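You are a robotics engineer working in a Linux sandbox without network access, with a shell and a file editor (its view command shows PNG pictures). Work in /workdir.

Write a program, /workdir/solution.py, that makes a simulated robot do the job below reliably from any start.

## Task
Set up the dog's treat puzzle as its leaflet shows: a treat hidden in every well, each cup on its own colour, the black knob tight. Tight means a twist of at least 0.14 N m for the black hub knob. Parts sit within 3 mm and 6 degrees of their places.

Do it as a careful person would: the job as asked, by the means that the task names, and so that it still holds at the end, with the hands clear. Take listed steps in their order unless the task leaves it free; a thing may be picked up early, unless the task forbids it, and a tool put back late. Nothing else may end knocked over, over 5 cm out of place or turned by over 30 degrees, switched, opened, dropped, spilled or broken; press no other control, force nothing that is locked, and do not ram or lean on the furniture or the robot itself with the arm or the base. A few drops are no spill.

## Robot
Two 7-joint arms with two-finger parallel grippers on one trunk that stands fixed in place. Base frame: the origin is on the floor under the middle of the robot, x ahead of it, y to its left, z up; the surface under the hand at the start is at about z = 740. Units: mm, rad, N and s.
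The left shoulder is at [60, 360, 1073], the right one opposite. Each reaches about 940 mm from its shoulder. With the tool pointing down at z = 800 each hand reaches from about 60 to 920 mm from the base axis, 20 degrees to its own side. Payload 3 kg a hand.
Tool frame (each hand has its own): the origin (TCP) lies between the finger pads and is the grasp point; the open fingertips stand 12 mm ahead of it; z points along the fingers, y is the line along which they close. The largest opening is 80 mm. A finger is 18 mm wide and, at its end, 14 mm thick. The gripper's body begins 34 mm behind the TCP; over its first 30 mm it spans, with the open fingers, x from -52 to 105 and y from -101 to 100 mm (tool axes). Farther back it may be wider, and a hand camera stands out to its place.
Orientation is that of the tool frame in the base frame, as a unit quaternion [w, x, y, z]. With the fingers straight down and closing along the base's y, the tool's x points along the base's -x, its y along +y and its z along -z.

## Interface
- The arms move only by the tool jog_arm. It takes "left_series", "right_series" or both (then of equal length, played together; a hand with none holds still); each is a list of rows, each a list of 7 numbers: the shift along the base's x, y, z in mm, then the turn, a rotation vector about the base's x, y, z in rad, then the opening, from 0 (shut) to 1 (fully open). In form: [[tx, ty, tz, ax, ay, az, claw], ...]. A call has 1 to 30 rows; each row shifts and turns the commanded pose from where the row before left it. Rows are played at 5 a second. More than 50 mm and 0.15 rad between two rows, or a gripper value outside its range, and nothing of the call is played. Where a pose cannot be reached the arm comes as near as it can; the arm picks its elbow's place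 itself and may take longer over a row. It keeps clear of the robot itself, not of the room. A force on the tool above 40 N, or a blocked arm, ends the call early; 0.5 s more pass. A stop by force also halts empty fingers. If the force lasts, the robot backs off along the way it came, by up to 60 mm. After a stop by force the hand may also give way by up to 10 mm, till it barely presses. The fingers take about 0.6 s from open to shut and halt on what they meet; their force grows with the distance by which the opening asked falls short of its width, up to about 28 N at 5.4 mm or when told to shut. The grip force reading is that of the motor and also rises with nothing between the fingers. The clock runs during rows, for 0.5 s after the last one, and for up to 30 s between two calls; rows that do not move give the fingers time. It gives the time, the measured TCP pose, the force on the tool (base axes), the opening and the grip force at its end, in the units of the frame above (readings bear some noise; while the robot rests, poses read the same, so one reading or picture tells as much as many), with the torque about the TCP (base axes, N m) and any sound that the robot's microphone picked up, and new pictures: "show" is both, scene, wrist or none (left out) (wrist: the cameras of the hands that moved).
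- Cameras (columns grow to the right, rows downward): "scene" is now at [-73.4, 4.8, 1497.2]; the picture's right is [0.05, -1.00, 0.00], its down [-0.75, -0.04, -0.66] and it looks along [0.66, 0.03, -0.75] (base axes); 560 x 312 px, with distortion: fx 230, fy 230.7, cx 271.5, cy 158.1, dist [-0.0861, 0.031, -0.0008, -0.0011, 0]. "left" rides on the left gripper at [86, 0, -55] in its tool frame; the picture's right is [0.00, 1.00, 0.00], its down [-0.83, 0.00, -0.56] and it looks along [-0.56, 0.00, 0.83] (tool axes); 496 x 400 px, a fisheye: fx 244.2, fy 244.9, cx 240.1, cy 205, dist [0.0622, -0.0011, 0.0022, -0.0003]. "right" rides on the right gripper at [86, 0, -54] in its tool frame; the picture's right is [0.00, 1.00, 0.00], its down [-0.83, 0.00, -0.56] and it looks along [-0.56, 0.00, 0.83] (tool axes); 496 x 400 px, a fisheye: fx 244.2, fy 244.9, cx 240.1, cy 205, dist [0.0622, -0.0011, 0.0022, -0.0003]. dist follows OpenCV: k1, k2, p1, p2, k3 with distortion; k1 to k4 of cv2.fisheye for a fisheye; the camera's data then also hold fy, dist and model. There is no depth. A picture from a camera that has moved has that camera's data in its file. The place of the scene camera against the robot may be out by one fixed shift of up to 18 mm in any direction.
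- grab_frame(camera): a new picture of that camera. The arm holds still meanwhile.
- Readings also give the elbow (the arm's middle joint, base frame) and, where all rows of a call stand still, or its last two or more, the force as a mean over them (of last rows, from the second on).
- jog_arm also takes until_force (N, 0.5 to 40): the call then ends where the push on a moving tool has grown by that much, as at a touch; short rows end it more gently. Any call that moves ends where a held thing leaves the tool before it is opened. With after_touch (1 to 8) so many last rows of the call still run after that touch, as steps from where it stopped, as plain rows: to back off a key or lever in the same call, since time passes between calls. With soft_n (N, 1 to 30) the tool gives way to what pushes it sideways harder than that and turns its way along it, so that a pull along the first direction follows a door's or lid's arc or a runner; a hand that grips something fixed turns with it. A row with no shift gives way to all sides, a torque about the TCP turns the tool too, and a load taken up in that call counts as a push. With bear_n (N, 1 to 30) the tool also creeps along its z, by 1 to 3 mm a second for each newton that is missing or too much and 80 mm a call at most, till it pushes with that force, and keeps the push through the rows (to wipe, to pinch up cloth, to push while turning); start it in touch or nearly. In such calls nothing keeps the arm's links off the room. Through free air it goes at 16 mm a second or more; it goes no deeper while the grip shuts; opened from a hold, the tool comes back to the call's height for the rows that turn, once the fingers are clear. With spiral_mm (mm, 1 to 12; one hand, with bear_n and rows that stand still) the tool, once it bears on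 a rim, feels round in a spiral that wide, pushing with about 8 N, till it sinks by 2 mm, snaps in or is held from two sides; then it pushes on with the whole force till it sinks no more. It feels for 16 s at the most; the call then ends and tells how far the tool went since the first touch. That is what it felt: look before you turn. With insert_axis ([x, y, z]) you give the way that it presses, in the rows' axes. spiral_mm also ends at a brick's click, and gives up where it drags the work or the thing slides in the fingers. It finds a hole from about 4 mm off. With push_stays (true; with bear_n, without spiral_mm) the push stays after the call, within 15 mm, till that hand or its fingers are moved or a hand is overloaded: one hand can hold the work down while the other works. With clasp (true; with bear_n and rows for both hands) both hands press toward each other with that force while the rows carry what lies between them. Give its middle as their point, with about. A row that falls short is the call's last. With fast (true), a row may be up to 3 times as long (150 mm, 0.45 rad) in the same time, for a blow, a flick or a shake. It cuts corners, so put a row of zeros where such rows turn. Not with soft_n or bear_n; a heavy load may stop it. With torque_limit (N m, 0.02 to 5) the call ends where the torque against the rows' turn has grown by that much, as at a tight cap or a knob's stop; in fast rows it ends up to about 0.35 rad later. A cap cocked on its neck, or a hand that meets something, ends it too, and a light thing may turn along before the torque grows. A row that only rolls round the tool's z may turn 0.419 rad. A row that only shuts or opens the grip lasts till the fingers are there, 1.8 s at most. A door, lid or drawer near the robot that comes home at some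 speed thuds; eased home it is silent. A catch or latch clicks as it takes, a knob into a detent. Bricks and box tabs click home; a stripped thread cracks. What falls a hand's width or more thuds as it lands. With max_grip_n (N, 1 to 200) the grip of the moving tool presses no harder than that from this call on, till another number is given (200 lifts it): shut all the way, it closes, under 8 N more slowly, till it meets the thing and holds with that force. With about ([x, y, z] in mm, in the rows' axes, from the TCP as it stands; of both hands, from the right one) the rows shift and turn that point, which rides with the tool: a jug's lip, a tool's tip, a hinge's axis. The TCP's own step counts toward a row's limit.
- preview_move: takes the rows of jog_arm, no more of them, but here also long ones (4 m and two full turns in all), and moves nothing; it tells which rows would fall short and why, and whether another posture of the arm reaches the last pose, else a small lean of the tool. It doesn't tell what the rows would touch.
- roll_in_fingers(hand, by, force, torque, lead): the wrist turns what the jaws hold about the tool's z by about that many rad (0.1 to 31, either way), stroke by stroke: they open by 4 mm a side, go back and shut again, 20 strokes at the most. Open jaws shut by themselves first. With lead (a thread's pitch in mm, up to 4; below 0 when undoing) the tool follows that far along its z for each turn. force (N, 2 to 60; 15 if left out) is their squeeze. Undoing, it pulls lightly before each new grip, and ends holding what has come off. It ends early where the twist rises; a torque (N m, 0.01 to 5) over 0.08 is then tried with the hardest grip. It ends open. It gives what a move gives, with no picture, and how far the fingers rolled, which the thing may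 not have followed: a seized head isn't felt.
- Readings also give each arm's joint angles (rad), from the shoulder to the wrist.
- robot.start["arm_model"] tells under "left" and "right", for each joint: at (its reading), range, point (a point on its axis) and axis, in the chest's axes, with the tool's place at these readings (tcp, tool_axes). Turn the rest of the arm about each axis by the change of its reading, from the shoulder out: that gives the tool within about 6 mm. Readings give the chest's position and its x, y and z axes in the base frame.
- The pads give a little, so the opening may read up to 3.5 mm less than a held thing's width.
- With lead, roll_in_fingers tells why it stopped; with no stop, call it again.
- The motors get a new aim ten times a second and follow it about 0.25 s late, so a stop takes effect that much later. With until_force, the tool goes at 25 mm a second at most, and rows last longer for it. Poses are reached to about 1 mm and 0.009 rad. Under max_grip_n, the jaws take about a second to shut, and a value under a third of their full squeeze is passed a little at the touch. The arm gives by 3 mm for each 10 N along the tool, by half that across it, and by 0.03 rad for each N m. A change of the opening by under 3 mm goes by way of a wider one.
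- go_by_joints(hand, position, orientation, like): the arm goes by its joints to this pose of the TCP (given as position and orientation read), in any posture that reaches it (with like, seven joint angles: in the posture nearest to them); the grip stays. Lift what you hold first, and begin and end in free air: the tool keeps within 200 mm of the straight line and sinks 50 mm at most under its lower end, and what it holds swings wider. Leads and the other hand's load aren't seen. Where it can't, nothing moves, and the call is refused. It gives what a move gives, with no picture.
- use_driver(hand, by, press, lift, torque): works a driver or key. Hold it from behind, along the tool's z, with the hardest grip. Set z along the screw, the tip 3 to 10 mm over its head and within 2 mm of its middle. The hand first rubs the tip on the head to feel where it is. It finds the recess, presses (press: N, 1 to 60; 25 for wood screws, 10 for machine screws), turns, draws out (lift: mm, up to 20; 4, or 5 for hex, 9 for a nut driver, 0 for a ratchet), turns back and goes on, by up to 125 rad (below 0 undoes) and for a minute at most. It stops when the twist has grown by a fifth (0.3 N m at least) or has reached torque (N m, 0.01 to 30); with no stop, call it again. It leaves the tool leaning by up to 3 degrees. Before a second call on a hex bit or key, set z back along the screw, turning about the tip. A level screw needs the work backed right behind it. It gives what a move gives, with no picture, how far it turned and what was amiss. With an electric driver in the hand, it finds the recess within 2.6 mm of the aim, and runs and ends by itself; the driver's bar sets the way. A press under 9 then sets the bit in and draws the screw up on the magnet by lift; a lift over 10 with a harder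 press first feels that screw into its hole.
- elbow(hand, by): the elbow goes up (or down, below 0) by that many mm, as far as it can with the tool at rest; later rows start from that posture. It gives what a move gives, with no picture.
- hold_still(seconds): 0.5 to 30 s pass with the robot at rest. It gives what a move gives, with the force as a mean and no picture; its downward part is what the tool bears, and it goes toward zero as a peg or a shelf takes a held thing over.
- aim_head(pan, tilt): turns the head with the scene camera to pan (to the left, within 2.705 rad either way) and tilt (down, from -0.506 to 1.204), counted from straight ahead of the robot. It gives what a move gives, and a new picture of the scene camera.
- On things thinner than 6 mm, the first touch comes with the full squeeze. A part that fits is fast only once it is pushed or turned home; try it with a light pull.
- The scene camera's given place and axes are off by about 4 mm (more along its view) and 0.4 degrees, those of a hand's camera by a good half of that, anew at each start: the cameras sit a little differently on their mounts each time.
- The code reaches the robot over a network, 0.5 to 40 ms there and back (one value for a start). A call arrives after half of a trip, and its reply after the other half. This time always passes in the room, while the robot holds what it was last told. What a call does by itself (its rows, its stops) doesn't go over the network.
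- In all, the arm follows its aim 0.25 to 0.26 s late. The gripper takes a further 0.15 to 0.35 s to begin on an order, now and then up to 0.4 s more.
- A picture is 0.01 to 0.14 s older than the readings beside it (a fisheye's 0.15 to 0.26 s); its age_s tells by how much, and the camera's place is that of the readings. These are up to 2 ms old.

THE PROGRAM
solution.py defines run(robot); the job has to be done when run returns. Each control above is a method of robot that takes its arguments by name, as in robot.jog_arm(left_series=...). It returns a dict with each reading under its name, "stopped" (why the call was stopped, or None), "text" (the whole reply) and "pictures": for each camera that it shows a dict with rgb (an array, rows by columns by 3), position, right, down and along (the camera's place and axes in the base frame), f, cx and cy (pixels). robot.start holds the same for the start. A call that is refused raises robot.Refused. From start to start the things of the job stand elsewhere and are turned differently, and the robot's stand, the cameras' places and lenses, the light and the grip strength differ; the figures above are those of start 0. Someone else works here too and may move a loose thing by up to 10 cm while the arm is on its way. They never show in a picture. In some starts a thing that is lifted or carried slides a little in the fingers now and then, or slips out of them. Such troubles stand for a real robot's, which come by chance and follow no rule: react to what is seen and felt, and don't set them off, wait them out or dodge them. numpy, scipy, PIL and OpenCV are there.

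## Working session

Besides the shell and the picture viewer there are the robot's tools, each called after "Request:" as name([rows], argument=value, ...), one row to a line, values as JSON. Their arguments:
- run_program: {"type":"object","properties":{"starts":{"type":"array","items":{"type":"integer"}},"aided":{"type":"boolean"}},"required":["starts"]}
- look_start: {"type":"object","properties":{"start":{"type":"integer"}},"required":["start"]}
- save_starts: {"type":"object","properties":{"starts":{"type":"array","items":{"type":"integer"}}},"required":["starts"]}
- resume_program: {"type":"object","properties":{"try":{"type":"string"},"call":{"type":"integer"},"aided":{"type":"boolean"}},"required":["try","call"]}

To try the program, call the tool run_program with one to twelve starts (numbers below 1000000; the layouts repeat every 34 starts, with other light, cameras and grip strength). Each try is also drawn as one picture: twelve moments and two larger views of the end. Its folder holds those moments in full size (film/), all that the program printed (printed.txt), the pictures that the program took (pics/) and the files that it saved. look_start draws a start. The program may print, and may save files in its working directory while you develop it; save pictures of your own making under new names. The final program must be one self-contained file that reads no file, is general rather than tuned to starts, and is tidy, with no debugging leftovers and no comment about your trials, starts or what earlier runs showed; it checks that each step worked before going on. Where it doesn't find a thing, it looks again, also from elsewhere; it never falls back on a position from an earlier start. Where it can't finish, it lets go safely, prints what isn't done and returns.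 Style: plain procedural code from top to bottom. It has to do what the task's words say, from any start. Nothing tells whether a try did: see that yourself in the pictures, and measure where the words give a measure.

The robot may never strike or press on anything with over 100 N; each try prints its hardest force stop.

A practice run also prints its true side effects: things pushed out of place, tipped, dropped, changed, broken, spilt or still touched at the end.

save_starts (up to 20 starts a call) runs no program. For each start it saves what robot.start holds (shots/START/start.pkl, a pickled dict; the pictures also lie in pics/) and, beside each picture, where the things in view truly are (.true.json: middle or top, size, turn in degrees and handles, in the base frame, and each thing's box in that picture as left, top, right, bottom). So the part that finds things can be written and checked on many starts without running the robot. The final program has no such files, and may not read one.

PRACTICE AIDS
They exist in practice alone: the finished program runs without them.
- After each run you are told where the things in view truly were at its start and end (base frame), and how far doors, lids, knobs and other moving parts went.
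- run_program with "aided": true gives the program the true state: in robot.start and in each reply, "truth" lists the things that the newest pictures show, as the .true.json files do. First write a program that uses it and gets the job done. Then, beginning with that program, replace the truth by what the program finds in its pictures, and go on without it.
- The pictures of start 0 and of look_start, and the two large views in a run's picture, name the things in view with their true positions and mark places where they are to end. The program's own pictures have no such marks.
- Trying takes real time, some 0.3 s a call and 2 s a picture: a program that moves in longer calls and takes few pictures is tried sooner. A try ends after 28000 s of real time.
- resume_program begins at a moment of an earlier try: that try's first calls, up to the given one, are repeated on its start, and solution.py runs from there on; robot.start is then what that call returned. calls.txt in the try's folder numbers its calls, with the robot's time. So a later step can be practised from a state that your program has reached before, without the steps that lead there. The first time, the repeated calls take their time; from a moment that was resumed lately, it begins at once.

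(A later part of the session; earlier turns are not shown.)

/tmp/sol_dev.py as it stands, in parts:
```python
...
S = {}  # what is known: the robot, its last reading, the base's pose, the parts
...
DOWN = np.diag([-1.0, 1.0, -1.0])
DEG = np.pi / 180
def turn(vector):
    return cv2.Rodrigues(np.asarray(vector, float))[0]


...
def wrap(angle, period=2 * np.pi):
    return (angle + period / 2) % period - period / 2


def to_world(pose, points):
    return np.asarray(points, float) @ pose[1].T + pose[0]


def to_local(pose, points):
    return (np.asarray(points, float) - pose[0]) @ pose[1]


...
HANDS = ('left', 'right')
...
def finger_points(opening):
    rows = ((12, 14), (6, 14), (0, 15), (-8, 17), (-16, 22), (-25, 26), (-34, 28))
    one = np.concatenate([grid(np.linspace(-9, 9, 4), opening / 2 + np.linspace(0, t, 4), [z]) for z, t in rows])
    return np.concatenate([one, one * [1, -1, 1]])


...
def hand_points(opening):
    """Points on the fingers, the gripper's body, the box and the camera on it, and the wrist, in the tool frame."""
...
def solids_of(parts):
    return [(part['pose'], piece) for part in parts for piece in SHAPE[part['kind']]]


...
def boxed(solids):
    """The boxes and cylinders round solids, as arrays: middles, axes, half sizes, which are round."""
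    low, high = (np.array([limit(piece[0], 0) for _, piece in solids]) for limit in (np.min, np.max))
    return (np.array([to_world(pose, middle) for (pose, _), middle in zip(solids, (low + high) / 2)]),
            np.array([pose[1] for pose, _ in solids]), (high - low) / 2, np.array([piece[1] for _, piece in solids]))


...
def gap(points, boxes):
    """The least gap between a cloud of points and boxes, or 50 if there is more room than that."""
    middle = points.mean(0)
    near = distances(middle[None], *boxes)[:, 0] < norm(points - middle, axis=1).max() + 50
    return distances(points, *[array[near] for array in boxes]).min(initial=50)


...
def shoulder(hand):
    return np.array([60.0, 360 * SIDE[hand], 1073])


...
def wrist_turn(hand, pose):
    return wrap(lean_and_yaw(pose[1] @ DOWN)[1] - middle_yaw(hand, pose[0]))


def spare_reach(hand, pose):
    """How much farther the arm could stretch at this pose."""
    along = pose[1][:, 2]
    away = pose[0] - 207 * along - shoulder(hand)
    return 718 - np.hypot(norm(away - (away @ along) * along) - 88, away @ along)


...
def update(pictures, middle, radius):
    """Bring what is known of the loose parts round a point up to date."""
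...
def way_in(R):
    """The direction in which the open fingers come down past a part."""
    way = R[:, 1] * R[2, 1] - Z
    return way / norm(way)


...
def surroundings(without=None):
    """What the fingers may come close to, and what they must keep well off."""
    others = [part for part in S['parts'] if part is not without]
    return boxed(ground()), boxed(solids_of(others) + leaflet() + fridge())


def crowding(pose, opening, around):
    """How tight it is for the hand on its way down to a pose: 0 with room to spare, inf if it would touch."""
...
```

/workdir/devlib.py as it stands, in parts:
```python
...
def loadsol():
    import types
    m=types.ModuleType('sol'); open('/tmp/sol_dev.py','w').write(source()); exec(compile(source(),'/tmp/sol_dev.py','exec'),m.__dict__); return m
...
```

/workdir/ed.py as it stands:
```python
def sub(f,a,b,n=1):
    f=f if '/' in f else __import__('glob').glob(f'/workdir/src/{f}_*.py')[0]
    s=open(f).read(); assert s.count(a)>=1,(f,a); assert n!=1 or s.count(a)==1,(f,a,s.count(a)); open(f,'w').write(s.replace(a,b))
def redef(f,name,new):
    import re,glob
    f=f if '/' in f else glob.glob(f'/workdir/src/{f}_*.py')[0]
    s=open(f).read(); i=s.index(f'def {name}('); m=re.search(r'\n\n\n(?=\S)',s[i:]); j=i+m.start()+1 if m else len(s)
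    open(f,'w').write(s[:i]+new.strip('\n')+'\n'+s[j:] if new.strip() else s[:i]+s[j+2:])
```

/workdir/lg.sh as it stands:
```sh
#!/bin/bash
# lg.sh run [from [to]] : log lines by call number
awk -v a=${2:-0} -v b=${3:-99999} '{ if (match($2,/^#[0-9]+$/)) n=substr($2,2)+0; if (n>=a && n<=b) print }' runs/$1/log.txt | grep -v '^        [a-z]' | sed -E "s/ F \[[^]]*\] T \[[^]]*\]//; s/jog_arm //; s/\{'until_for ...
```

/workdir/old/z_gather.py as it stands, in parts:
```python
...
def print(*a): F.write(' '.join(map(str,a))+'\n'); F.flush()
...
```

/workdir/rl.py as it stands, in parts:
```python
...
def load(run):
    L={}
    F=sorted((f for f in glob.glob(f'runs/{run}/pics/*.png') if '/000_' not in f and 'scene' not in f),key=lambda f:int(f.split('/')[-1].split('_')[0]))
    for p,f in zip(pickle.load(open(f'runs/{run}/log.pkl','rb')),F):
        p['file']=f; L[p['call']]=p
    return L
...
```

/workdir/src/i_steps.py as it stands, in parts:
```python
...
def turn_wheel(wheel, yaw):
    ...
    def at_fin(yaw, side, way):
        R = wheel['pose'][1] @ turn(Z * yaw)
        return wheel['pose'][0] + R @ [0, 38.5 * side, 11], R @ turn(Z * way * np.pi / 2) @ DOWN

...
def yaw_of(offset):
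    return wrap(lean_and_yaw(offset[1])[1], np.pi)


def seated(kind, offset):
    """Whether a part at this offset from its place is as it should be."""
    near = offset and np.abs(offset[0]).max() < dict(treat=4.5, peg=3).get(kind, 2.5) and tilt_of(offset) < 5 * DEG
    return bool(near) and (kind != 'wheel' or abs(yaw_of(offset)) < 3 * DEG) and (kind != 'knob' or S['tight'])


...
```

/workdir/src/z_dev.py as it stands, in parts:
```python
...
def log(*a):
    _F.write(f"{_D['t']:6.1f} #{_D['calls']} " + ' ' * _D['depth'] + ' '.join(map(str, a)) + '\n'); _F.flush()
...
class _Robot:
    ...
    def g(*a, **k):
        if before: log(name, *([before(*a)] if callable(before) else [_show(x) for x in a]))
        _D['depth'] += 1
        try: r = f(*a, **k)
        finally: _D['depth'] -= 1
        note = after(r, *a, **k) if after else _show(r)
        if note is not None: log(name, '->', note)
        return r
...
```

```bash
cd /workdir; grep -E "wheel|review" runs/028_start287/log.txt | cut -c1-220 | tail -20
```

```text
 779.5 #610  offset_of -> wheel ([-0.8 -0.5  0.9] l1 y6.9) [58 58] fill0.84 goal-true err[ 1.4 -0.3 -0.1] t0 y-83.0
 779.5 #610  turn_wheel 6.9
 792.2 #619  offset_of -> wheel ([-0.6 -0.2  1.3] l1 y7.4) [56 53] fill0.83 goal-true err[ 0.5 -0.8 -0.1] t0 y-83.0
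 792.2 #619  turn_wheel 7.4
 811.2 #633  offset_of -> wheel ([-0.5 -0.2  1.2] l1 y2.7) [58 56] fill0.84 goal-true err[ 1.2 -0.4 -0.1] t0 y-87.0
 811.2 #633 review
 824.2 #645  offset_of -> wheel ([-0.3 -0.2  1.7] l1 y3.2) [60 59] fill0.84 goal-true err[ 0.8 -0.3 -0.1] t0 y-87.0
 833.7 #651   offset_of -> wheel ([-0.7 -0.1  0.7] l1 y2.8) [55 55] fill0.84 goal-true err[ 1.5 -0.5 -0.1] t0 y-87.0
1049.5 #692 review
1055.2 #698  offset_of -> wheel ([-0.9 -0.2  1.5] l1 y3.1) [61 60] fill0.84 goal-true err[ 0.7 -0.6 -0.1] t0 y-87.0
1064.2 #704   offset_of -> wheel ([-0.8 -0.2  1.4] l1 y3.1) [61 57] fill0.83 goal-true err[ 0.9 -0.9 -0.1] t0 y-87.0
1064.2 #704   turn_wheel 3.1
1085.6 #720   offset_of -> wheel ([-0.8 -0.3  1.3] l1 y2.9) [60 60] fill0.85 goal-true err[ 0.7 -0.8 -0.1] t0 y-87.0
1148.4 #757 review
1155.7 #763  offset_of -> wheel ([-0.1  0.2  1.2] l2 y2.9) [70 58] fill0.86 goal-true err[-0.1 -1.2 -0.1] t0 y-87.0
1213.4 #797 review
1219.4 #803  offset_of -> wheel ([-0.5  0.1  1. ] l1 y2.8) [68 51] fill0.86 goal-true err[ 0.4 -1.3 -0.1] t0 y-87.0
1270.6 #837 review
1275.9 #843  offset_of -> wheel ([-0.6 -0.2  1.7] l1 y3.2) [58 51] fill0.86 goal-true err[ 0.8 -0.9 -0.1] t0 y-87.0
1284.6 #849   offset_of -> wheel ([-0.6 -0.2  1.3] l1 y2.9) [57 52] fill0.85 goal-true err[ 0.7 -0.8 -0.1] t0 y-87.0
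```

```bash
cd /workdir; W=230 ./lg.sh 028_start287 565 635; echo; W=230 ./lg.sh 028_start287 700 722; grep -l turn_wheel runs/*/log.txt
```

```text
#571 follow_base -> True [705.6 101.6 775.9] y0.05 [84 72]
#571 offset_of -> peg ([-0.1 -0.2 0.4] l2 y-0.0) [93 82] fill0.76 goal-true err[ 0.7 0.6 -0.1] t0 y105.0
#571 review
#577 follow_base -> True [705.3 101.6 775.9] y0.03 [77 86]
#577 offset_of -> treat ([-0.3 -0.5 -1. ] l1 y-0.0) [53 60] fill0.99 goal-true err[ 0.3 0.6 -0.1] t0 y-109.0
#577 offset_of -> treat ([ 1.7 0.6 -1.3] l1 y0.0) [69 85] fill0.88 goal-true err[-1.7 -0.4 -0.1] t0 y-105.0
#577 offset_of -> treat ([-0.8 0.7 -1.6] l0 y-0.0) [60 35] fill0.48 goal-true err[ 1.7 -1.4 -0.1] t0 y-36.0
#577 offset_of -> treat ([1.2 1.1 0.4] l1 y-0.0) [72 39] fill0.74 goal-true err[-0.3 -0.4 -0.1] t0 y8.0
#577 offset_of -> cover ([ 0.7 -0.4 -0.1] l0 y-0.5) [0 0] fill0.88 goal-true err[-0.8 -0.4 -0.1] t0 y-90.0
#577 offset_of -> treat ([ 1.4 -1.3 -1.2] l1 y-0.0) [40 73] fill0.54 goal-true err[ 0.3 0.6 -0.1] t0 y-85.0
#577 offset_of -> cover ([ 0.6 0.6 -0.3] l0 y1.0) [0 0] fill0.84 goal-true err[-0.7 -0.4 -0.1] t0 y-90.0
#577 offset_of -> peg ([-0.6 -0.4 1.7] l1 y0.0) [98 94] fill0.97 goal-true err[ 1.2 0.6 -0.1] t0 y-30.0
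#577 offset_of -> peg ([-0.1 -0.5 -0.7] l0 y0.0) [24 58] fill0.98 goal-true err[ 0.3 0.6 -0.1] t0 y105.0
#577 bring wheel [ 0 0 10] barred 0
#583 inspect -> left wheel([-203.4 110.6 -17.8] l9 y112.6) s1.89 err[ 0. -1. 0.1] t9 y-156.0
#583 make_plan -> left ([-205.1 110.4 -7.9] l9 y-127.4) o45 None
#586 still_there -> [ 0.1 0. -0.3] err[ 0.1 -1. -0.2] t9 y-156.0 [81 80 77] fill0.88
#594 pick -> True w25.1 [wheel ([0.2 0. 9.3] l0 y120.0)]
#597 check_hold -> ([0.2 0.4 9.2] l1 y119.9) pitch0.6 err[ 0.1 -0.2 -0.9] t1 y-89.0 [80] [79] [79] [80]
#597 follow_base -> True [705.2 101.8 775.9] y-0.08 [73]
#601 > uf4 [-0.7 0.5 19.2] w 24.9 TOUCH 
#601 lower -> -0.0 ([-0.2 0.4 10. ] l0 y179.9) xy[-0.3 0.5]
#610 follow_base -> True [705.4 101.7 775.9] y0.02 [73 72]
#610 offset_of -> wheel ([-0.8 -0.5 0.9] l1 y6.9) [58 58] fill0.84 goal-true err[ 1.4 -0.3 -0.1] t0 y-83.0
#610 turn_wheel 6.9
#612 > uf3 [ 7.3 -36.7 18.4] w 21.3 TOUCH 
#619 follow_base -> True [705.5 101.2 775.9] y-0.11 [76 66]
#619 offset_of -> wheel ([-0.6 -0.2 1.3] l1 y7.4) [56 53] fill0.83 goal-true err[ 0.5 -0.8 -0.1] t0 y-83.0
#619 turn_wheel 7.4
#633 follow_base -> True [705.2 101.6 775.9] y-0.21 [72 67]
#633 offset_of -> wheel ([-0.5 -0.2 1.2] l1 y2.7) [58 56] fill0.84 goal-true err[ 1.2 -0.4 -0.1] t0 y-87.0
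#633 review

#704 follow_base -> True [703.9 101.1 775.9] y-0.03 [85 73]
#704 offset_of -> wheel ([-0.8 -0.2 1.4] l1 y3.1) [61 57] fill0.83 goal-true err[ 0.9 -0.9 -0.1] t0 y-87.0
#704 turn_wheel 3.1
#720 follow_base -> True [703.7 101.2 775.9] y-0.01 [83 71]
#720 offset_of -> wheel ([-0.8 -0.3 1.3] l1 y2.9) [60 60] fill0.85 goal-true err[ 0.7 -0.8 -0.1] t0 y-87.0
#720 offset_of -> knob ([0.1 0.3 0.5] l0 y-0.0) [78 85] fill0.68 goal-true err[ 0.7 -0.8 -0.1] t0 y10.0
#720 bring green [75 0 17] barred 0
runs/014_start0/log.txt
runs/024_start179/log.txt
runs/024_start187/log.txt
runs/027_start270/log.txt
runs/028_start287/log.txt
```

```bash
cd /workdir; for r in 024_start179 024_start187 027_start270; do echo == $r; grep -E "pick -> True.*wheel|offset_of -> wheel|turn_wheel" runs/$r/log.txt | cut -c1-130 | head -7; done; echo; for r in runs/02[478]*; do a=$(grep -E "pick -> True.*wheel" $r/log.txt | tail -1 | sed 's/.*pick -> True//'); b=$(grep -E "offset_of -> wheel" $r/log.txt | head -1 | sed 's/.*wheel (\[.*\] l. \(y[-0-9.]*\)).* \(y[-0-9.]*\)$/\1 \2/'); echo "${r#runs/} $a $b"; done
```

```text
== 024_start179
 858.5 #619  pick -> True w25.5 [wheel ([-0.1  0.   9.8] l0 y-60.0)]
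 879.0 #634  offset_of -> wheel ([-0.8  0.   0.9] l1 y7.6) [58 55] fill0.84 goal-true err[ 1.5  0.  -0.2] t0 y-82.0
 879.0 #634  turn_wheel 7.6
 900.6 #651  offset_of -> wheel ([-0.8  0.6  1.2] l1 y1.3) [57 55] fill0.83 goal-true err[ 0.4 -0.8 -0.2] t0 y-89.0
 916.7 #663  offset_of -> wheel ([-0.2  0.8  0.9] l2 y1.1) [60 56] fill0.84 goal-true err[ 0.4 -1.4 -0.2] t0 y-89.0
1158.8 #711  offset_of -> wheel ([-0.1  0.7  0.7] l1 y2.0) [66 56] fill0.88 goal-true err[ 0.8 -1.  -0.2] t0 y-89.0
1291.2 #786  offset_of -> wheel ([-0.3  0.5  1.7] l1 y1.3) [60 68] fill0.82 goal-true err[ 0.3 -0.7 -0.2] t0 y-89.0
== 024_start187
 754.8 #593  pick -> True w25.4 [wheel ([ 0.5  0.  10.1] l0 y-75.0)]
 777.8 #611  offset_of -> wheel ([ 0.8 -0.9  1. ] l1 y-4.8) [57 56] fill0.84 goal-true err[-0.2  1.3 -0.1] t0 y-95.0
 777.8 #611  turn_wheel -4.8
 795.0 #623  offset_of -> wheel ([ 0.4 -0.4  1.1] l1 y-2.2) [56 51] fill0.80 goal-true err[-0.8  0.  -0.1] t0 y-93.0
 801.5 #629  offset_of -> wheel ([ 0.5 -0.2  1.8] l1 y-2.4) [55 51] fill0.79 goal-true err[-1.2 -0.  -0.1] t0 y-93.0
1021.3 #677  offset_of -> wheel ([ 0.3 -0.4  1.4] l1 y-2.2) [60 56] fill0.80 goal-true err[-0.   0.1 -0.1] t0 y-93.0
1077.3 #716  offset_of -> wheel ([0.7 0.1 1.6] l2 y-2.3) [61 59] fill0.86 goal-true err[ 0.8 -0.3 -0.1] t0 y-93.0
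== 027_start270
 849.0 #632  pick -> True w25.5 [wheel ([-0.4  0.   9.4] l0 y-75.0)]
 868.5 #646  offset_of -> wheel ([-0.6 -0.1  1.1] l1 y-6.0) [58 53] fill0.84 goal-true err[ 1.5  0.4 -0.1] t0 y-96.0
 868.5 #646  turn_wheel -6.0
 889.7 #662  offset_of -> wheel ([ 0.8 -0.1  0.9] l1 y-0.8) [57 56] fill0.83 goal-true err[-0.7  0.6 -0.1] t0 y-90.0
 907.7 #674  offset_of -> wheel ([1.  0.6 1.6] l1 y-0.7) [59 58] fill0.83 goal-true err[-0.9  0.3 -0.1] t0 y-90.0
1185.1 #748  offset_of -> wheel ([ 1.  -0.6  1.4] l2 y-0.3) [68 60] fill0.83 goal-true err[-0.4  0.9 -0.1] t0 y-90.0
1243.1 #786  offset_of -> wheel ([ 1.  -0.1  1.6] l1 y-0.4) [69 56] fill0.84 goal-true err[ 0.   0.1 -0.1] t0 y-90.0

024_start175  w25.4 [wheel ([0.3 0.  9.8] l0 y-75.0)] y-0.6 y-90.0
024_start179  w25.5 [wheel ([-0.1  0.   9.8] l0 y-60.0)] y7.6 y-82.0
024_start182  w25.2 [wheel ([-0.2 -0.  10.1] l0 y-75.0)] y-1.1 y-90.0
024_start185  w25.5 [wheel ([-0.2 -0.   9.4] l0 y120.0)] y-0.1 y-90.0
024_start187  w25.4 [wheel ([ 0.5  0.  10.1] l0 y-75.0)] y-4.8 y-95.0
024_start188  w25.4 [wheel ([-0.2  0.  10.1] l0 y-75.0)] y-0.5 y-90.0
024_start190  w25.4 [wheel ([-0.2  0.  10.3] l0 y-75.0)] y-0.8 y-90.0
024_start199  w25.4 [wheel ([-0.1  0.  10.4] l0 y-60.0)] y0.2 y-90.0
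024_start200  w25.2 [wheel ([-0.5  0.   9.5] l0 y-75.0)] y-0.8 y-90.0
024_start201  w25.2 [wheel ([ 0.2 -0.  10.1] l0 y-75.0)] y-0.4 y-90.0
024_start204  w25.1 [wheel ([-0.3 -0.  10.3] l0 y-60.0)] y0.0 y-90.0
024_start206  w25.4 [wheel ([ 0.7 -0.  10.1] l0 y-75.0)] y0.7 y-90.0
027_start239  w25.2 [wheel ([ 0.4  0.  10.2] l0 y-75.0)] y-0.9 y-91.0
027_start242  w26.0 [wheel ([0.3 0.  9.5] l0 y-75.0)] y-0.2 y-90.0
027_start245  w25.5 [wheel ([ 0.4  0.  10.2] l0 y-75.0)] y0.3 y-90.0
027_start252  w25.6 [wheel ([-0.2  0.  10.1] l0 y-75.0)] y-0.7 y-90.0
027_start257  w25.5 [wheel ([-0.1 -0.  10. ] l0 y-75.0)] y-0.2 y-90.0
027_start259  w25.5 [wheel ([ 0.2  0.  10.1] l0 y-60.0)] y0.0 y-90.0
027_start260  w25.5 [wheel ([-0.1  0.  10. ] l0 y-75.0)] y-0.6 y-90.0
027_start261  w25.4 [wheel ([-0.3  0.  10.7] l0 y-75.0)] y-1.4 y-91.0
027_start263  w25.8 [wheel ([ 0.2 -0.   9.9] l0 y-75.0)] y-0.3 y-91.0
027_start265  w25.1 [wheel ([-0.  -0.   9.7] l0 y-60.0)] y0.4 y-90.0
027_start266  w25.7 [wheel ([-0.4 -0.  10.3] l0 y-60.0)] y-0.0 y-90.0
027_start270  w25.5 [wheel ([-0.4  0.   9.4] l0 y-75.0)] y-6.0 y-96.0
028_start272  w25.1 [wheel ([-0.1  0.  10.4] l0 y-60.0)] y-0.2 y-90.0
028_start274  w25.3 [wheel ([-0.3  0.   9.5] l0 y-75.0)] y-0.4 y-91.0
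028_start275  w25.5 [wheel ([-0.1  0.  10.2] l0 y-75.0)] y-1.6 y-91.0
028_start277  w25.1 [wheel ([-0.5  0.  10.5] l0 y-75.0)] y-0.3 y-90.0
028_start278  w25.2 [wheel ([ 0.2  0.  10.2] l0 y-75.0)] y-0.6 y-90.0
028_start280  w25.4 [wheel ([ 0.3  0.  10.2] l0 y-75.0)] y-1.3 y-91.0
028_start281  w25.2 [wheel ([-0.4  0.  10.2] l0 y-60.0)] y-0.1 y-90.0
028_start282  w25.4 [wheel ([ 0.6  0.  10.1] l0 y-60.0)] y0.3 y-90.0
028_start283  w25.8 [wheel ([-0.   0.  10.2] l0 y-75.0)] y-0.4 y-90.0
028_start284  w25.9 [wheel ([-0.3  0.   9.6] l0 y-75.0)] y-0.1 y-90.0
028_start285  w25.5 [wheel ([ 0.5  0.  10.3] l0 y-75.0)] y-0.4 y-90.0
028_start287  w25.1 [wheel ([0.2 0.  9.3] l0 y120.0)] y6.9 y-83.0
```

```bash
cd /workdir; cat > /tmp/e.py <<'EOF'
from ed import *
sub('i',"R @ [0, 38.5 * side, 11]","R @ [0, 38.5 * side, 13]")
sub('i',"abs(yaw_of(offset)) < 3 * DEG","abs(yaw_of(offset)) < 4 * DEG")
EOF
PYTHONPATH=. python3 /tmp/e.py; ls runs/023_start33 runs/018_start67; cat runs/023_start33/printed.txt; grep -n "peg" runs/023_start33/log.txt | cut -c1-200 | head -30
```

```text
runs/018_start67:
calls.txt
film
film.png
log.pkl
log.txt
pics
printed.txt
solution.py

runs/023_start33:
picscat: runs/023_start33/printed.txt: No such file or directory
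grep: runs/023_start33/log.txt: No such file or directory
```

View /workdir/runs/023_start33/film.png

```text
The path /workdir/runs/023_start33/film.png does not exist. Please provide a valid path.
```

```bash
cd /workdir; ls runs/023_start33/pics; cat runs/018_start67/printed.txt; grep -n "peg" runs/018_start67/log.txt | cut -c1-200 | head -30; python3 - <<'EOF'
import json,glob
for f in sorted(glob.glob('/workdir/runs/023_start33/pics/*.true.json')+glob.glob('/workdir/shots/33/pics/*scene*.true.json'))[:1]:
    T=json.load(open(f)); T=T['things'] if isinstance(T,dict) else T
    for t in T: print(t['name'],t.get('centre') or t.get('top'),t.get('size'),t.get('tilt'),t.get('yaw'))
EOF
```

```text
000_left.json
000_left.png
000_right.json
000_right.png
000_scene.json
000_scene.png
Stopped: a peg couldn't be brought to its place.
Not done: 1 x peg not in place, 1 x wheel not in place, 1 x knob not in place, 1 x green cup not in place, 1 x yellow cup not in place, 1 x red cup not in place, the knob not tight.
30:        peg([ 133.2 -365.4   -5. ] l0 y0.0) s1.73 err[-0.6  1.   0. ] t0 y-64.0
31:        peg([ 248.7 -258.5  -14. ] l0 y0.0) s1.64 err[-0.   0.9  0. ] t0 y78.0
150: 584.7 #461 bring peg [12 95  6] barred 0
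151: 595.3 #467  inspect -> right peg([ 133.6 -365.7   -5. ] l0 y0.0) s1.81 err[-0.2  0.7  0. ] t0 y-65.0
154: 609.1 #477  pick -> True w21.8 [peg ([-0.1 -0.  17.9] l0 y45.0)]
159: 635.0 #503  offset_of -> peg ([-0.3 -0.2  1.7] l2 y0.0) [98 97] fill0.98 goal-true err[-0.5  0.5  0. ] t0 y-80.0
160: 635.0 #503 bring peg [ 12 -95   6] barred 0
162: 658.9 #510  inspect -> right peg([ 248.8 -258.6  -14. ] l0 y0.0) s1.99 err[0.1 0.8 0. ] t0 y78.0
164: 658.9 #510 bring peg [ 12 -95   6] barred 0
166: 688.9 #516  inspect -> right peg([ 248.8 -258.6  -14. ] l0 y0.0) s1.97 err[0.1 0.8 0. ] t0 y78.0
168: 688.9 #516 bring peg [ 12 -95   6] barred 0
170: 712.0 #522  inspect -> right peg([ 248.8 -258.7  -14. ] l0 y0.0) s2.00 err[0.1 0.7 0. ] t0 y78.0
172: 712.0 #522 bring peg [ 12 -95   6] barred 0
174: 741.7 #528  inspect -> right peg([ 248.7 -258.9  -14. ] l0 y0.0) s1.99 err[0.  0.5 0. ] t0 y78.0
176: 741.7 #528 bring peg [ 12 -95   6] barred 0
178: 769.9 #534  inspect -> right peg([ 248.7 -258.8  -14. ] l0 y0.0) s1.98 err[-0.1  0.6  0. ] t0 y78.0
180: 769.9 #534 bring peg [ 12 -95   6] barred 0
182: 790.0 #540  inspect -> right peg([ 248.6 -258.9  -14. ] l0 y0.0) s1.97 err[-0.1  0.5  0. ] t0 y78.0
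184: 790.0 #540 bring peg [ 12 -95   6] barred 0
186: 819.4 #546  inspect -> right peg([ 248.9 -258.4  -14. ] l0 y0.0) s1.98 err[0.2 1.  0. ] t0 y78.0
188: 819.4 #546 bring peg [ 12 -95   6] barred 0
190: 851.2 #552  inspect -> right peg([ 248.7 -258.6  -14. ] l0 y0.0) s2.00 err[-0.   0.7  0. ] t0 y78.0
192: 851.2 #552 bring peg [ 12 -95   6] barred 0
194: 878.8 #558  inspect -> right peg([ 248.7 -258.5  -14. ] l0 y0.0) s1.99 err[0.  0.8 0. ] t0 y78.0
196: 878.8 #558 bring peg [ 12 -95   6] barred 0
198: 911.9 #564  inspect -> right peg([ 248.8 -258.5  -14. ] l0 y0.0) s2.01 err[0.1 0.9 0. ] t0 y78.0
200: 911.9 #564 bring peg [ 12 -95   6] barred 0
202: 939.6 #570  inspect -> right peg([ 248.7 -258.5  -14. ] l0 y0.0) s1.97 err[-0.   0.9  0. ] t0 y78.0
204: 939.6 #570 bring peg [ 12 -95   6] barred 0
206: 969.6 #576  inspect -> right peg([ 248.7 -258.6  -14. ] l0 y0.0) s2.00 err[0.  0.7 0. ] t0 y78.0
liver treat [459.0, 6.0, 748.0] [22.0, 22.0, 16.0] 0 -66.0
liver treat [554.0, -98.0, 757.0] [22.0, 22.0, 16.0] 0 60.0
liver treat [558.0, 167.0, 757.0] [22.0, 22.0, 16.0] 0 -68.0
liver treat [415.0, -60.0, 748.0] [22.0, 22.0, 16.0] 0 114.0
liver treat [544.0, -394.0, 757.0] [22.0, 22.0, 16.0] 0 -145.0
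liver treat [410.0, -205.0, 748.0] [22.0, 22.0, 16.0] 0 29.0
liver treat [528.0, -251.0, 757.0] [22.0, 22.0, 16.0] 0 -61.0
red hiding cup [770.0, -253.0, 766.0] [44.0, 44.0, 34.0] 0 -90.0
yellow hiding cup [770.0, -328.0, 766.0] [44.0, 44.0, 34.0] 0 -90.0
green hiding cup [770.0, -403.0, 766.0] [44.0, 44.0, 34.0] 0 -90.0
orange sliding cover [486.0, 128.0, 760.0] [42.0, 50.0, 30.0] 10 -47.0
white locking peg [953.0, -307.0, 762.0] [23.0, 23.0, 44.0] 0 78.0
orange sliding cover [494.0, 210.0, 761.0] [42.0, 50.0, 30.0] 13 -17.0
white locking peg [838.0, -414.0, 771.0] [23.0, 23.0, 44.0] 0 -65.0
purple spinner wheel [760.0, 202.0, 759.0] [98.0, 95.0, 20.0] 0 -90.0
black hub knob [461.0, -117.0, 749.0] [30.0, 30.0, 17.0] 0 101.0
```

View /workdir/runs/018_start67/film.png

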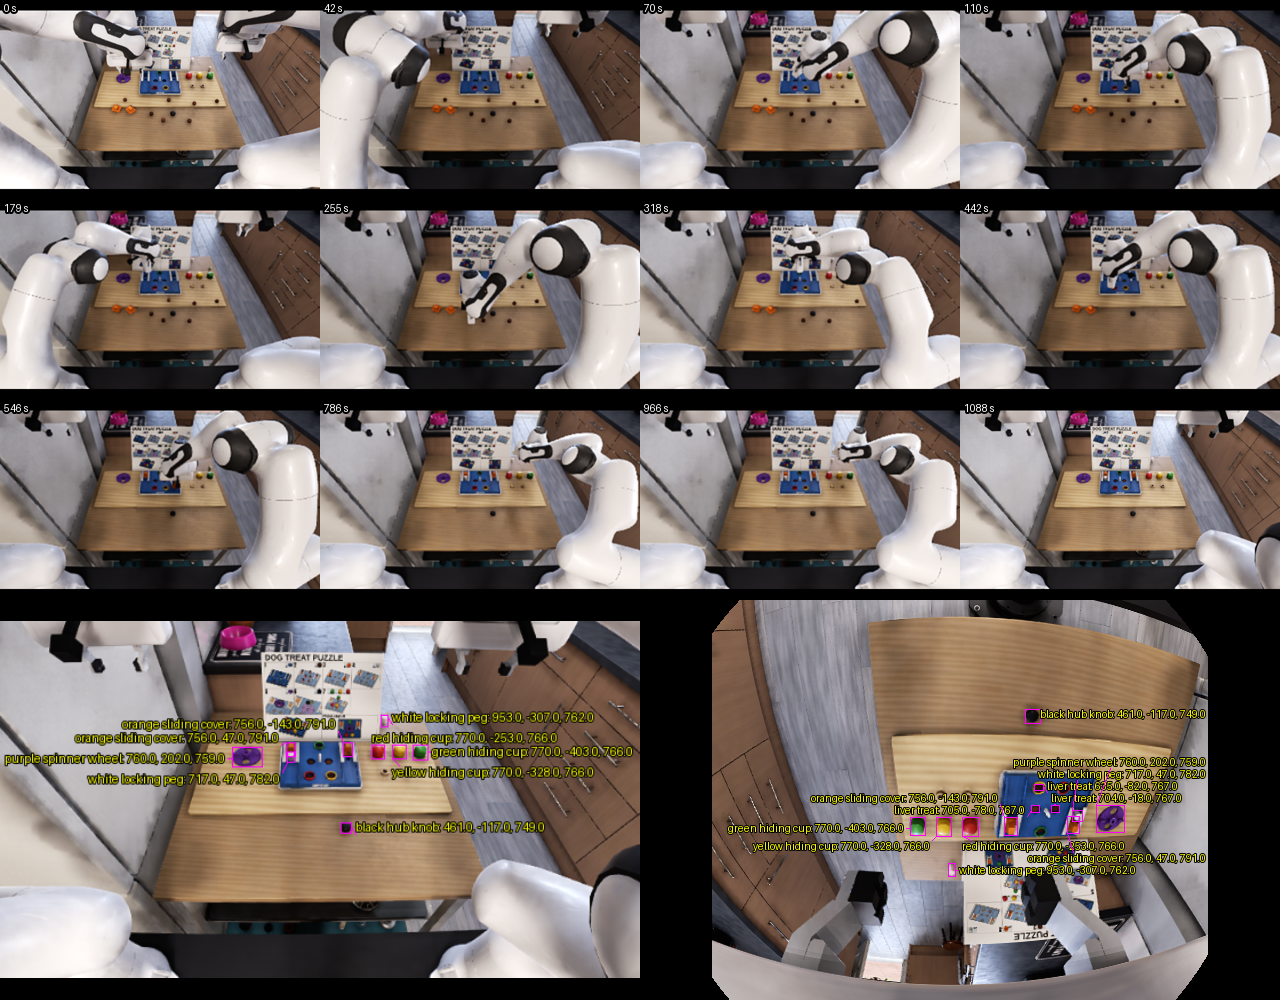

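```bash
cd /workdir; export OMP_NUM_THREADS=1; cat > t37.py <<'EOF'
import pickle, numpy as np, devlib
m=devlib.loadsol(); globals().update({k:v for k,v in m.__dict__.items() if not k.startswith('__')})
np.set_printoptions(precision=1,suppress=True,linewidth=200)
P=pickle.load(open('runs/018_start67/log.pkl','rb'))
p=[q for q in P if q['call']>=516][0]
S.update(base=p['base'],bench=p['bench'],parts=p['parts'],working='right',held=dict.fromkeys(HANDS))
peg=[q for q in S['parts'] if q['kind']=='peg' and not q['place']][0]
print(peg['pose'][0],S['bench'][0])
around=surroundings(peg); own=boxed(solids_of([peg]))
res=[]
for yaw in np.arange(-10,46,2.5):
  for pitch in np.arange(15,66,2.5):   # below horizontal
    for roll in np.arange(-45,46,5):
      z=np.array([np.cos(pitch*DEG)*np.cos(yaw*DEG),np.cos(pitch*DEG)*np.sin(yaw*DEG),-np.sin(pitch*DEG)])
      y=np.array([-np.sin(yaw*DEG),np.cos(yaw*DEG),0]); y=turn(z*roll*DEG)@y
      R=np.c_[np.cross(y,z),y,z]
      for back in (6,9):
        pt=to_world(peg['pose'],Z*11.5)-back*z
        sp=spare_reach('right',(pt,R))
        if sp<0: continue
        f,b=np.split(to_world((pt,R),hand_points(36)),[len(finger_points(36))])
        res.append((yaw,pitch,roll,back,sp,gap(f,around[0]),gap(b,around[0]),gap(f,around[1]),gap(b,around[1]),np.degrees(np.arcsin(y[2]))))
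res=np.array(res)
for roll in np.arange(-45,46,5):
  for back in (6,9):
    r=res[(res[:,2]==roll)&(res[:,3]==back)&(res[:,4]>=3)]
    if len(r): print(r[np.argmax(r[:,5:9].min(1))])
EOF
python3 t37.py
```

```text
[ 953.1 -306.2  762. ] [704.3 -47.6 776. ]
[ 17.5  45.  -45.    6.    3.    8.8   1.3  21.9  -0.6 -30. ]
[ 20.   47.5 -45.    9.    3.2  11.7   6.4  23.6   4.7 -28.5]
[ 22.5  42.5 -40.    6.    3.    9.2   1.4  21.3   1.7 -28.3]
[ 25.   45.  -40.    9.    3.2  12.    6.3  23.1   8.3 -27. ]
[ 25.   40.  -35.    6.    3.3   9.9   2.3  20.    2.7 -26.1]
[ 27.5  42.5 -35.    9.    3.7  12.5   7.   22.    8.7 -25. ]
[ 25.   40.  -30.    6.    3.3  11.4   0.4  18.5   0.8 -22.5]
[ 27.5  42.5 -30.    9.    3.7  13.9   6.8  20.4   7.  -21.6]
[ 22.5  42.5 -25.    6.    3.   13.5   2.7  16.8  -0.8 -18.2]
[ 27.5  42.5 -25.    9.    3.7  15.5   4.7  19.    5.7 -18.2]
[ 22.5  42.5 -20.    6.    3.   15.1   1.1  15.7  -1.  -14.6]
[ 25.   42.5 -20.    9.    4.8  17.2   3.1  17.1   3.6 -14.6]
[ 22.5  42.5 -15.    6.    3.   16.9   0.1  14.9  -1.6 -11. ]
[ 27.5  42.5 -15.    9.    3.7  19.    2.1  16.8   4.7 -11. ]
[ 22.5  42.5 -10.    6.    3.   18.8  -0.5  14.3  -2.   -7.4]
[ 27.5  42.5 -10.    9.    3.7  20.8   1.6  16.    3.3  -7.4]
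[22.5 42.5 -5.   6.   3.  20.8 -2.2 13.6 -2.7 -3.7]
[27.5 42.5 -5.   9.   3.7 22.8  0.1 15.5  2.4 -3.7]
[22.5 42.5  0.   6.   3.  22.8 -2.8 13.2 -3.6  0. ]
[25.  45.   0.   9.   3.2 25.   1.3 14.8 -0.6  0. ]
[22.5 42.5  5.   6.   3.  20.8 -3.9 13.1 -4.7  3.7]
[25.  45.   5.   9.   3.2 23.1  0.8 14.7 -1.   3.5]
[22.5 40.  10.   6.   4.  18.6 -5.  13.9 -4.5  7.6]
[25.  45.  10.   9.   3.2 21.2  0.8 14.8 -2.5  7.1]
[25.  40.  15.   6.   3.3 16.6 -4.5 14.9 -3.7 11.4]
[25.  42.5 15.   9.   4.8 19.  -4.  15.7 -2.5 11. ]
[25.  40.  20.   6.   3.3 14.8 -3.4 14.7 -5.  15.2]
[27.5 42.5 20.   9.   3.7 17.2 -2.8 16.2 -2.1 14.6]
[25.  40.  25.   6.   3.3 13.  -3.9 14.3 -4.3 18.9]
[27.5 42.5 25.   9.   3.7 15.5 -0.9 15.6 -2.3 18.2]
[25.  37.5 30.   6.   4.1 11.  -3.9 14.1 -2.8 23.4]
[27.5 42.5 30.   9.   3.7 13.9  1.4 15.3 -2.8 21.6]
[27.5 37.5 35.   6.   3.4  9.4 -1.6 14.3 -2.7 27.1]
[30.  40.  35.   9.   3.8 11.9 -0.7 15.6 -0.6 26.1]
[22.5 37.5 40.   6.   4.6  8.1 -5.8 14.4 -5.6 30.7]
[30.  40.  40.   9.   3.8 10.5 -0.3 15.6 -0.2 29.5]
[25.  40.  45.   6.   3.3  7.4 -6.3 14.8 -6.7 32.8]
[27.5 40.  45.   9.   5.   9.4 -4.4 15.8 -4.3 32.8]
```

```bash
cd /workdir; export OMP_NUM_THREADS=1; cat > t38.py <<'EOF'
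import pickle, numpy as np, devlib, time
m=devlib.loadsol(); globals().update({k:v for k,v in m.__dict__.items() if not k.startswith('__')})
np.set_printoptions(precision=1,suppress=True,linewidth=200)
P=pickle.load(open('runs/018_start67/log.pkl','rb'))
p=[q for q in P if q['call']>=516][0]
S.update(base=p['base'],bench=p['bench'],parts=p['parts'],working='right',held=dict.fromkeys(HANDS))
peg=[q for q in S['parts'] if q['kind']=='peg' and not q['place']][0]
around=surroundings(peg); own=boxed(solids_of([peg]))
pose=peg['pose']; point=to_world(pose,Z*11.5)
res=[]
for spin in np.arange(0,360,7.5):
  for pitch in np.arange(-75,76,7.5):
    R=turn(Z*spin*DEG)@DOWN@turn(Y*pitch*DEG)
    if R[2,2]>-0.3 or R[0,2]<0: continue
    way=way_in(R)
    for lift,aside in ((0,0),(0,3),(0,-3),(0,5),(0,-5),(2.5,0),(5,0)):
      off=-6*R[:,2]-lift*way+aside*np.cross(way,R[:,1])
      for skew in range(-36,37,6):
        A=turn(np.cross(Z,R[:,1])*skew*DEG); g=(point+A@off,A@R)
        sp=spare_reach('right',g)
        if sp<2: continue
        f,b=np.split(to_world(g,hand_points(33)),[len(finger_points(33))])
        gg=gap(b,around[0]); gl=gap(b,around[1])
        if gg>4 and gl>4: res.append((spin,pitch,lift,aside,skew,sp,gg,gl,gap(f,own),wrist_turn('right',g)/DEG,g[1][2,2],crowding(g,33,around)))
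res=np.array(res); print(len(res))
for r in res[np.argsort(np.abs(res[:,4])+np.abs(res[:,3])*2)][:60]: print(r)
EOF
python3 t38.py
```

```text
85
[210.   60.    2.5   0.    0.    4.9  14.    5.    5.2 161.7  -0.5   inf]
[210.   60.    5.    0.    0.    5.7  16.5   6.5   5.2 161.7  -0.5   inf]
[210.   52.5   5.    0.    0.    3.8  25.3   5.5   5.2 161.7  -0.6   inf]
[210.   52.5   2.5   0.    0.    3.1  22.8   4.9   5.2 161.7  -0.6   inf]
[217.5  67.5   5.    0.    0.    2.2   8.1  12.7   5.2 169.3  -0.4   0.3]
[210.   52.5   0.    3.    0.    4.9  20.3   5.7   5.2 161.8  -0.6   inf]
[210.   60.    2.5   0.    6.    3.3  11.9   9.3   4.3 158.3  -0.5   0.5]
[210.   60.    0.    0.    6.    2.7   9.4   8.1   4.  158.3  -0.5   0.6]
[210.   60.    0.    3.    0.    6.7  11.5   5.8   5.2 161.8  -0.5   inf]
[217.5  60.    0.    0.   -6.    2.3   9.4   7.8   4.  172.7  -0.5   0.7]
[217.5  60.    2.5   0.   -6.    3.2  11.9   9.2   4.3 172.7  -0.5   0.5]
[210.   60.    5.    0.    6.    3.9  14.4  10.6   4.4 158.3  -0.5   0.4]
[217.5  52.5   5.    0.   -6.    2.6  23.1   9.4   4.4 172.1  -0.6   0.5]
[210.   67.5   5.    0.    6.    5.1   6.    7.7   4.3 157.7  -0.4   0.7]
[217.5  60.    5.    0.   -6.    4.1  14.4  10.6   4.4 172.7  -0.5   0.4]
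[217.5  60.    0.    3.    0.    2.2  11.5  14.9   5.2 169.4  -0.5   0.1]
[217.5  67.5   5.    0.   -6.    4.3   6.    7.3   4.3 173.2  -0.4   0.7]
[210.   60.    0.    5.    0.    8.3  11.5   7.4   5.2 161.8  -0.5   0.7]
[210.   52.5   0.    5.    0.    6.6  20.3   7.3   5.2 161.8  -0.6   0.7]
[210.   45.    0.    5.    0.    2.5  29.3   4.6   5.3 161.8  -0.7   inf]
[217.5  60.    0.    5.    0.    3.7  11.5  16.7   5.2 169.4  -0.5   0. ]
[202.5  52.5   2.5   0.   12.    2.4  18.6   4.5   3.1 148.3  -0.6   inf]
[210.   60.    0.    3.    6.    5.2   9.4  10.5   4.2 158.3  -0.5   0.4]
[210.   52.5   0.    3.    6.    2.3  18.1   8.5   4.4 158.8  -0.6   0.6]
[217.5  52.5   5.    0.  -12.    5.3  21.1   5.7   3.4 175.1  -0.6   inf]
[217.5  52.5   0.    3.   -6.    3.2  18.1   8.6   4.4 172.3  -0.6   0.6]
[217.5  52.5   2.5   0.  -12.    4.3  18.6   4.9   3.1 175.1  -0.6   inf]
[210.   67.5   5.    0.   12.    3.6   4.3  12.1   3.3 153.8  -0.4   inf]
[217.5  60.    0.    3.   -6.    4.6   9.4  10.3   4.2 172.8  -0.5   0.5]
[202.5  60.    2.5   0.   12.    5.   10.    4.4   3.1 147.3  -0.5   inf]
[202.5  52.5   5.    0.   12.    3.   21.1   5.7   3.4 148.3  -0.6   inf]
[202.5  60.    5.    0.   12.    5.6  12.5   5.7   3.4 147.3  -0.5   inf]
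[217.5  60.    5.    0.  -12.    6.1  12.5   5.3   3.4 176.1  -0.5   inf]
[217.5  60.    2.5   0.  -12.    5.   10.    4.3   3.1 176.1  -0.5   inf]
[217.5  52.5   0.    5.   -6.    4.7  18.1  10.2   4.4 172.3  -0.6   0.5]
[210.   52.5   0.    5.    6.    4.   18.1  10.1   4.4 158.9  -0.6   0.5]
[217.5  60.    0.    5.   -6.    6.2   9.4  12.    4.3 172.9  -0.5   0.3]
[210.   60.    0.    5.    6.    6.9   9.4  12.    4.3 158.4  -0.5   0.3]
[202.5  52.5   0.    5.    6.    8.1  18.1   4.7   4.4 151.3  -0.6   inf]
[202.5  60.    0.    0.   18.    3.3   4.8   7.    1.1 143.8  -0.5   inf]
[ 45.  -45.    5.    0.   18.    3.5   6.9   6.6   2.7   4.1  -0.7   inf]
[217.5  60.    0.    3.  -12.    6.3   7.6   6.3   2.8 176.3  -0.5   inf]
[210.   60.    0.    3.   12.    3.    7.6  14.6   2.8 154.9  -0.5   0.1]
[217.5  52.5   0.    3.  -12.    5.7  16.2   5.1   3.1 175.2  -0.6   inf]
[ 45.  -45.    2.5   0.   18.    2.4   4.5   4.8   2.1   4.1  -0.7   inf]
[202.5  52.5   0.    3.   12.    4.6  16.2   5.4   3.1 148.3  -0.6   inf]
[202.5  60.    5.    0.   18.    4.2   9.6   9.7   2.6 143.9  -0.5   0.5]
[202.5  60.    0.    3.   12.    7.1   7.6   5.5   2.8 147.3  -0.5   inf]
[ 225.    52.5    2.5    0.   -18.     3.5   11.8    7.6    1.8 -174.4   -0.6    0.7]
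[ 225.    60.     5.     0.   -18.     4.5    6.5   10.6    2.6 -172.9   -0.5    0.5]
[ 225.    45.     5.     0.   -18.     3.5   15.5    4.1    2.7 -175.9   -0.7    inf]
[ 225.    52.5    0.     0.   -18.     2.3    9.8    6.6    1.1 -174.4   -0.6    inf]
[202.5  60.    2.5   0.   18.    3.8   7.2   8.4   1.8 143.8  -0.5   0.6]
[ 225.    60.     2.5    0.   -18.     3.3    4.1    9.     1.8 -172.9   -0.5    inf]
[ 225.    52.5    5.     0.   -18.     4.7   12.2    8.9    2.6 -174.4   -0.6    0.6]
[ 225.    52.5    0.     5.   -12.     2.5   13.6   14.8    3.4 -177.1   -0.6    0.1]
[217.5  52.5   0.    5.  -12.    7.2  16.2   6.5   3.4 175.3  -0.6   inf]
[210.   60.    0.    5.   12.    4.7   7.6  16.4   3.2 154.9  -0.5   0. ]
[217.5  60.    0.    5.  -12.    7.9   7.6   7.8   3.2 176.3  -0.5   0.7]
[202.5  52.5   0.    5.   12.    6.4  16.2   6.9   3.4 148.4  -0.6   inf]
```

```bash
cd /workdir; export OMP_NUM_THREADS=1; cat >> t38.py <<'EOF'
print('unflipped')
for r in res[np.abs(res[:,9])<142]: print(r)
print('true q7')
for r in res[(res[:,5]>=4)&(res[:,11]<9)&(res[:,0]%15==0)]:
    spin,pitch,lift,aside,skew=r[:5]
    R=turn(Z*spin*DEG)@DOWN@turn(Y*pitch*DEG); way=way_in(R); off=-6*R[:,2]-lift*way+aside*np.cross(way,R[:,1])
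    A=turn(np.cross(Z,R[:,1])*skew*DEG); g=(point+A@off,A@R)
    a=to_local(g,shoulder('right')); print(r, round(wrap(np.arctan2(a[1],a[0])-45*DEG)/DEG))
st=pickle.load(open(sorted(__import__('glob').glob('shots/*/start.pkl'))[0],'rb')); print(st['arm_model']['right']['range'])
EOF
python3 t38.py | sed -n '/unflipped/,$p'
```

```text
unflipped
[ 45.  -45.    2.5   0.   18.    2.4   4.5   4.8   2.1   4.1  -0.7   inf]
[ 45.  -45.    5.    0.   18.    3.5   6.9   6.6   2.7   4.1  -0.7   inf]
[ 52.5 -45.    2.5   0.   24.    2.4   4.2   9.2   0.7  14.2  -0.6   inf]
[ 52.5 -45.    5.    0.   24.    3.8   6.5  10.6   1.7  14.2  -0.6   0.4]
[ 52.5 -37.5   0.   -5.   24.    3.    5.6   8.1   1.6  12.6  -0.7   inf]
[ 52.5 -37.5   5.    0.   24.    2.6   9.1   6.4   2.1  12.3  -0.7   inf]
[ 60.  -37.5   5.    0.   30.    4.2   4.3   8.8   0.9  22.   -0.7   inf]
[ 60.  -30.    0.   -5.   30.    2.7   4.4   7.1   0.6  20.1  -0.8   inf]
[195.   52.5   0.    5.   18.    8.3  10.4   4.1   2.3 137.8  -0.6   inf]
[195.   52.5   5.    0.   24.    3.2   4.7   8.1   1.4 134.9  -0.6   inf]
[195.   60.    0.    5.   18.    9.6   4.8   5.    1.8 136.3  -0.5   inf]
true q7
[210.   52.5   0.    5.    0.    6.6  20.3   7.3   5.2 161.8  -0.6   0.7] -167
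[210.   60.    0.    3.    6.    5.2   9.4  10.5   4.2 158.3  -0.5   0.4] -157
[210.   60.    0.    5.    0.    8.3  11.5   7.4   5.2 161.8  -0.5   0.7] -154
[210.   60.    0.    5.    6.    6.9   9.4  12.    4.3 158.4  -0.5   0.3] -157
[210.   60.    0.    5.   12.    4.7   7.6  16.4   3.2 154.9  -0.5   0. ] -160
[210.   67.5   5.    0.    6.    5.1   6.    7.7   4.3 157.7  -0.4   0.7] -145
[ 225.    52.5    0.     3.   -18.     4.3    9.7    9.3    1.6 -174.2   -0.6    0.5] -139
[ 225.    52.5    0.     5.   -18.     5.7    8.3   11.     2.3 -174.1   -0.6    0.4] -139
[ 225.    52.5    5.     0.   -18.     4.7   12.2    8.9    2.6 -174.4   -0.6    0.6] -140
[ 225.    60.     5.     0.   -18.     4.5    6.5   10.6    2.6 -172.9   -0.5    0.5] -127
[[-2.86234, 2.86234], [-1.72788, 1.72788], [-2.86234, 2.86234], [0.10472, 3.03687], [-2.86234, 2.86234], [-0.57596, 3.12414], [-3.64774, 2.07694]]
```

```bash
cd /workdir; export OMP_NUM_THREADS=1; sed -e '/^res=\[\]/,$d' t38.py > t39.py; cat >> t39.py <<'EOF'
res=[]
for spin in np.arange(15,91,7.5):
  for pitch in np.arange(-60,-14,7.5):
    R=turn(Z*spin*DEG)@DOWN@turn(Y*pitch*DEG)
    way=way_in(R)
    for lift,aside in ((0,-3),(2.5,0),(5,0),(2.5,-3),(5,-3),(0,-6),(2.5,-6)):
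      off=-6*R[:,2]-lift*way+aside*np.cross(way,R[:,1])
      for skew in range(0,43,6):
        A=turn(np.cross(Z,R[:,1])*skew*DEG); g=(point+A@off,A@R)
        sp=spare_reach('right',g)
        if sp<3: continue
        f,b=np.split(to_world(g,hand_points(33)),[len(finger_points(33))])
        gg=gap(b,around[0]); gl=gap(b,around[1])
        if gg>5 and gl>6: res.append((spin,pitch,lift,aside,skew,sp,gg,gl,gap(f,own),wrist_turn('right',g)/DEG,g[1][2,2],crowding(g,33,around)))
for r in res: print(np.array(r))
EOF
python3 t39.py
```

```text
[ 37.5 -45.    2.5  -6.   12.    6.9   5.1   6.1   3.4  -5.7  -0.7   inf]
[ 45.  -45.    5.    0.   18.    3.5   6.9   6.6   2.7   4.1  -0.7   inf]
[ 45.  -45.    5.   -3.   18.    5.6   6.9   8.5   2.6   4.2  -0.7   0.6]
[ 45.  -37.5   2.5  -6.   18.    3.8  15.9   6.    2.9   3.   -0.8   inf]
[ 52.5 -45.    5.    0.   24.    3.8   6.5  10.6   1.7  14.2  -0.6   0.4]
[ 52.5 -45.    5.   -3.   24.    5.6   5.6  13.1   2.5  14.3  -0.6   inf]
[ 52.5 -37.5   2.5  -3.   24.    3.1   6.9   7.8   2.   12.5  -0.7   0.7]
[ 52.5 -37.5   5.   -3.   24.    4.5   7.8   8.9   2.6  12.5  -0.7   0.6]
[ 52.5 -37.5   0.   -6.   24.    3.6   5.    8.8   2.   12.7  -0.7   inf]
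[ 52.5 -37.5   2.5  -6.   24.    4.9   5.4  10.5   2.5  12.7  -0.7   inf]
```

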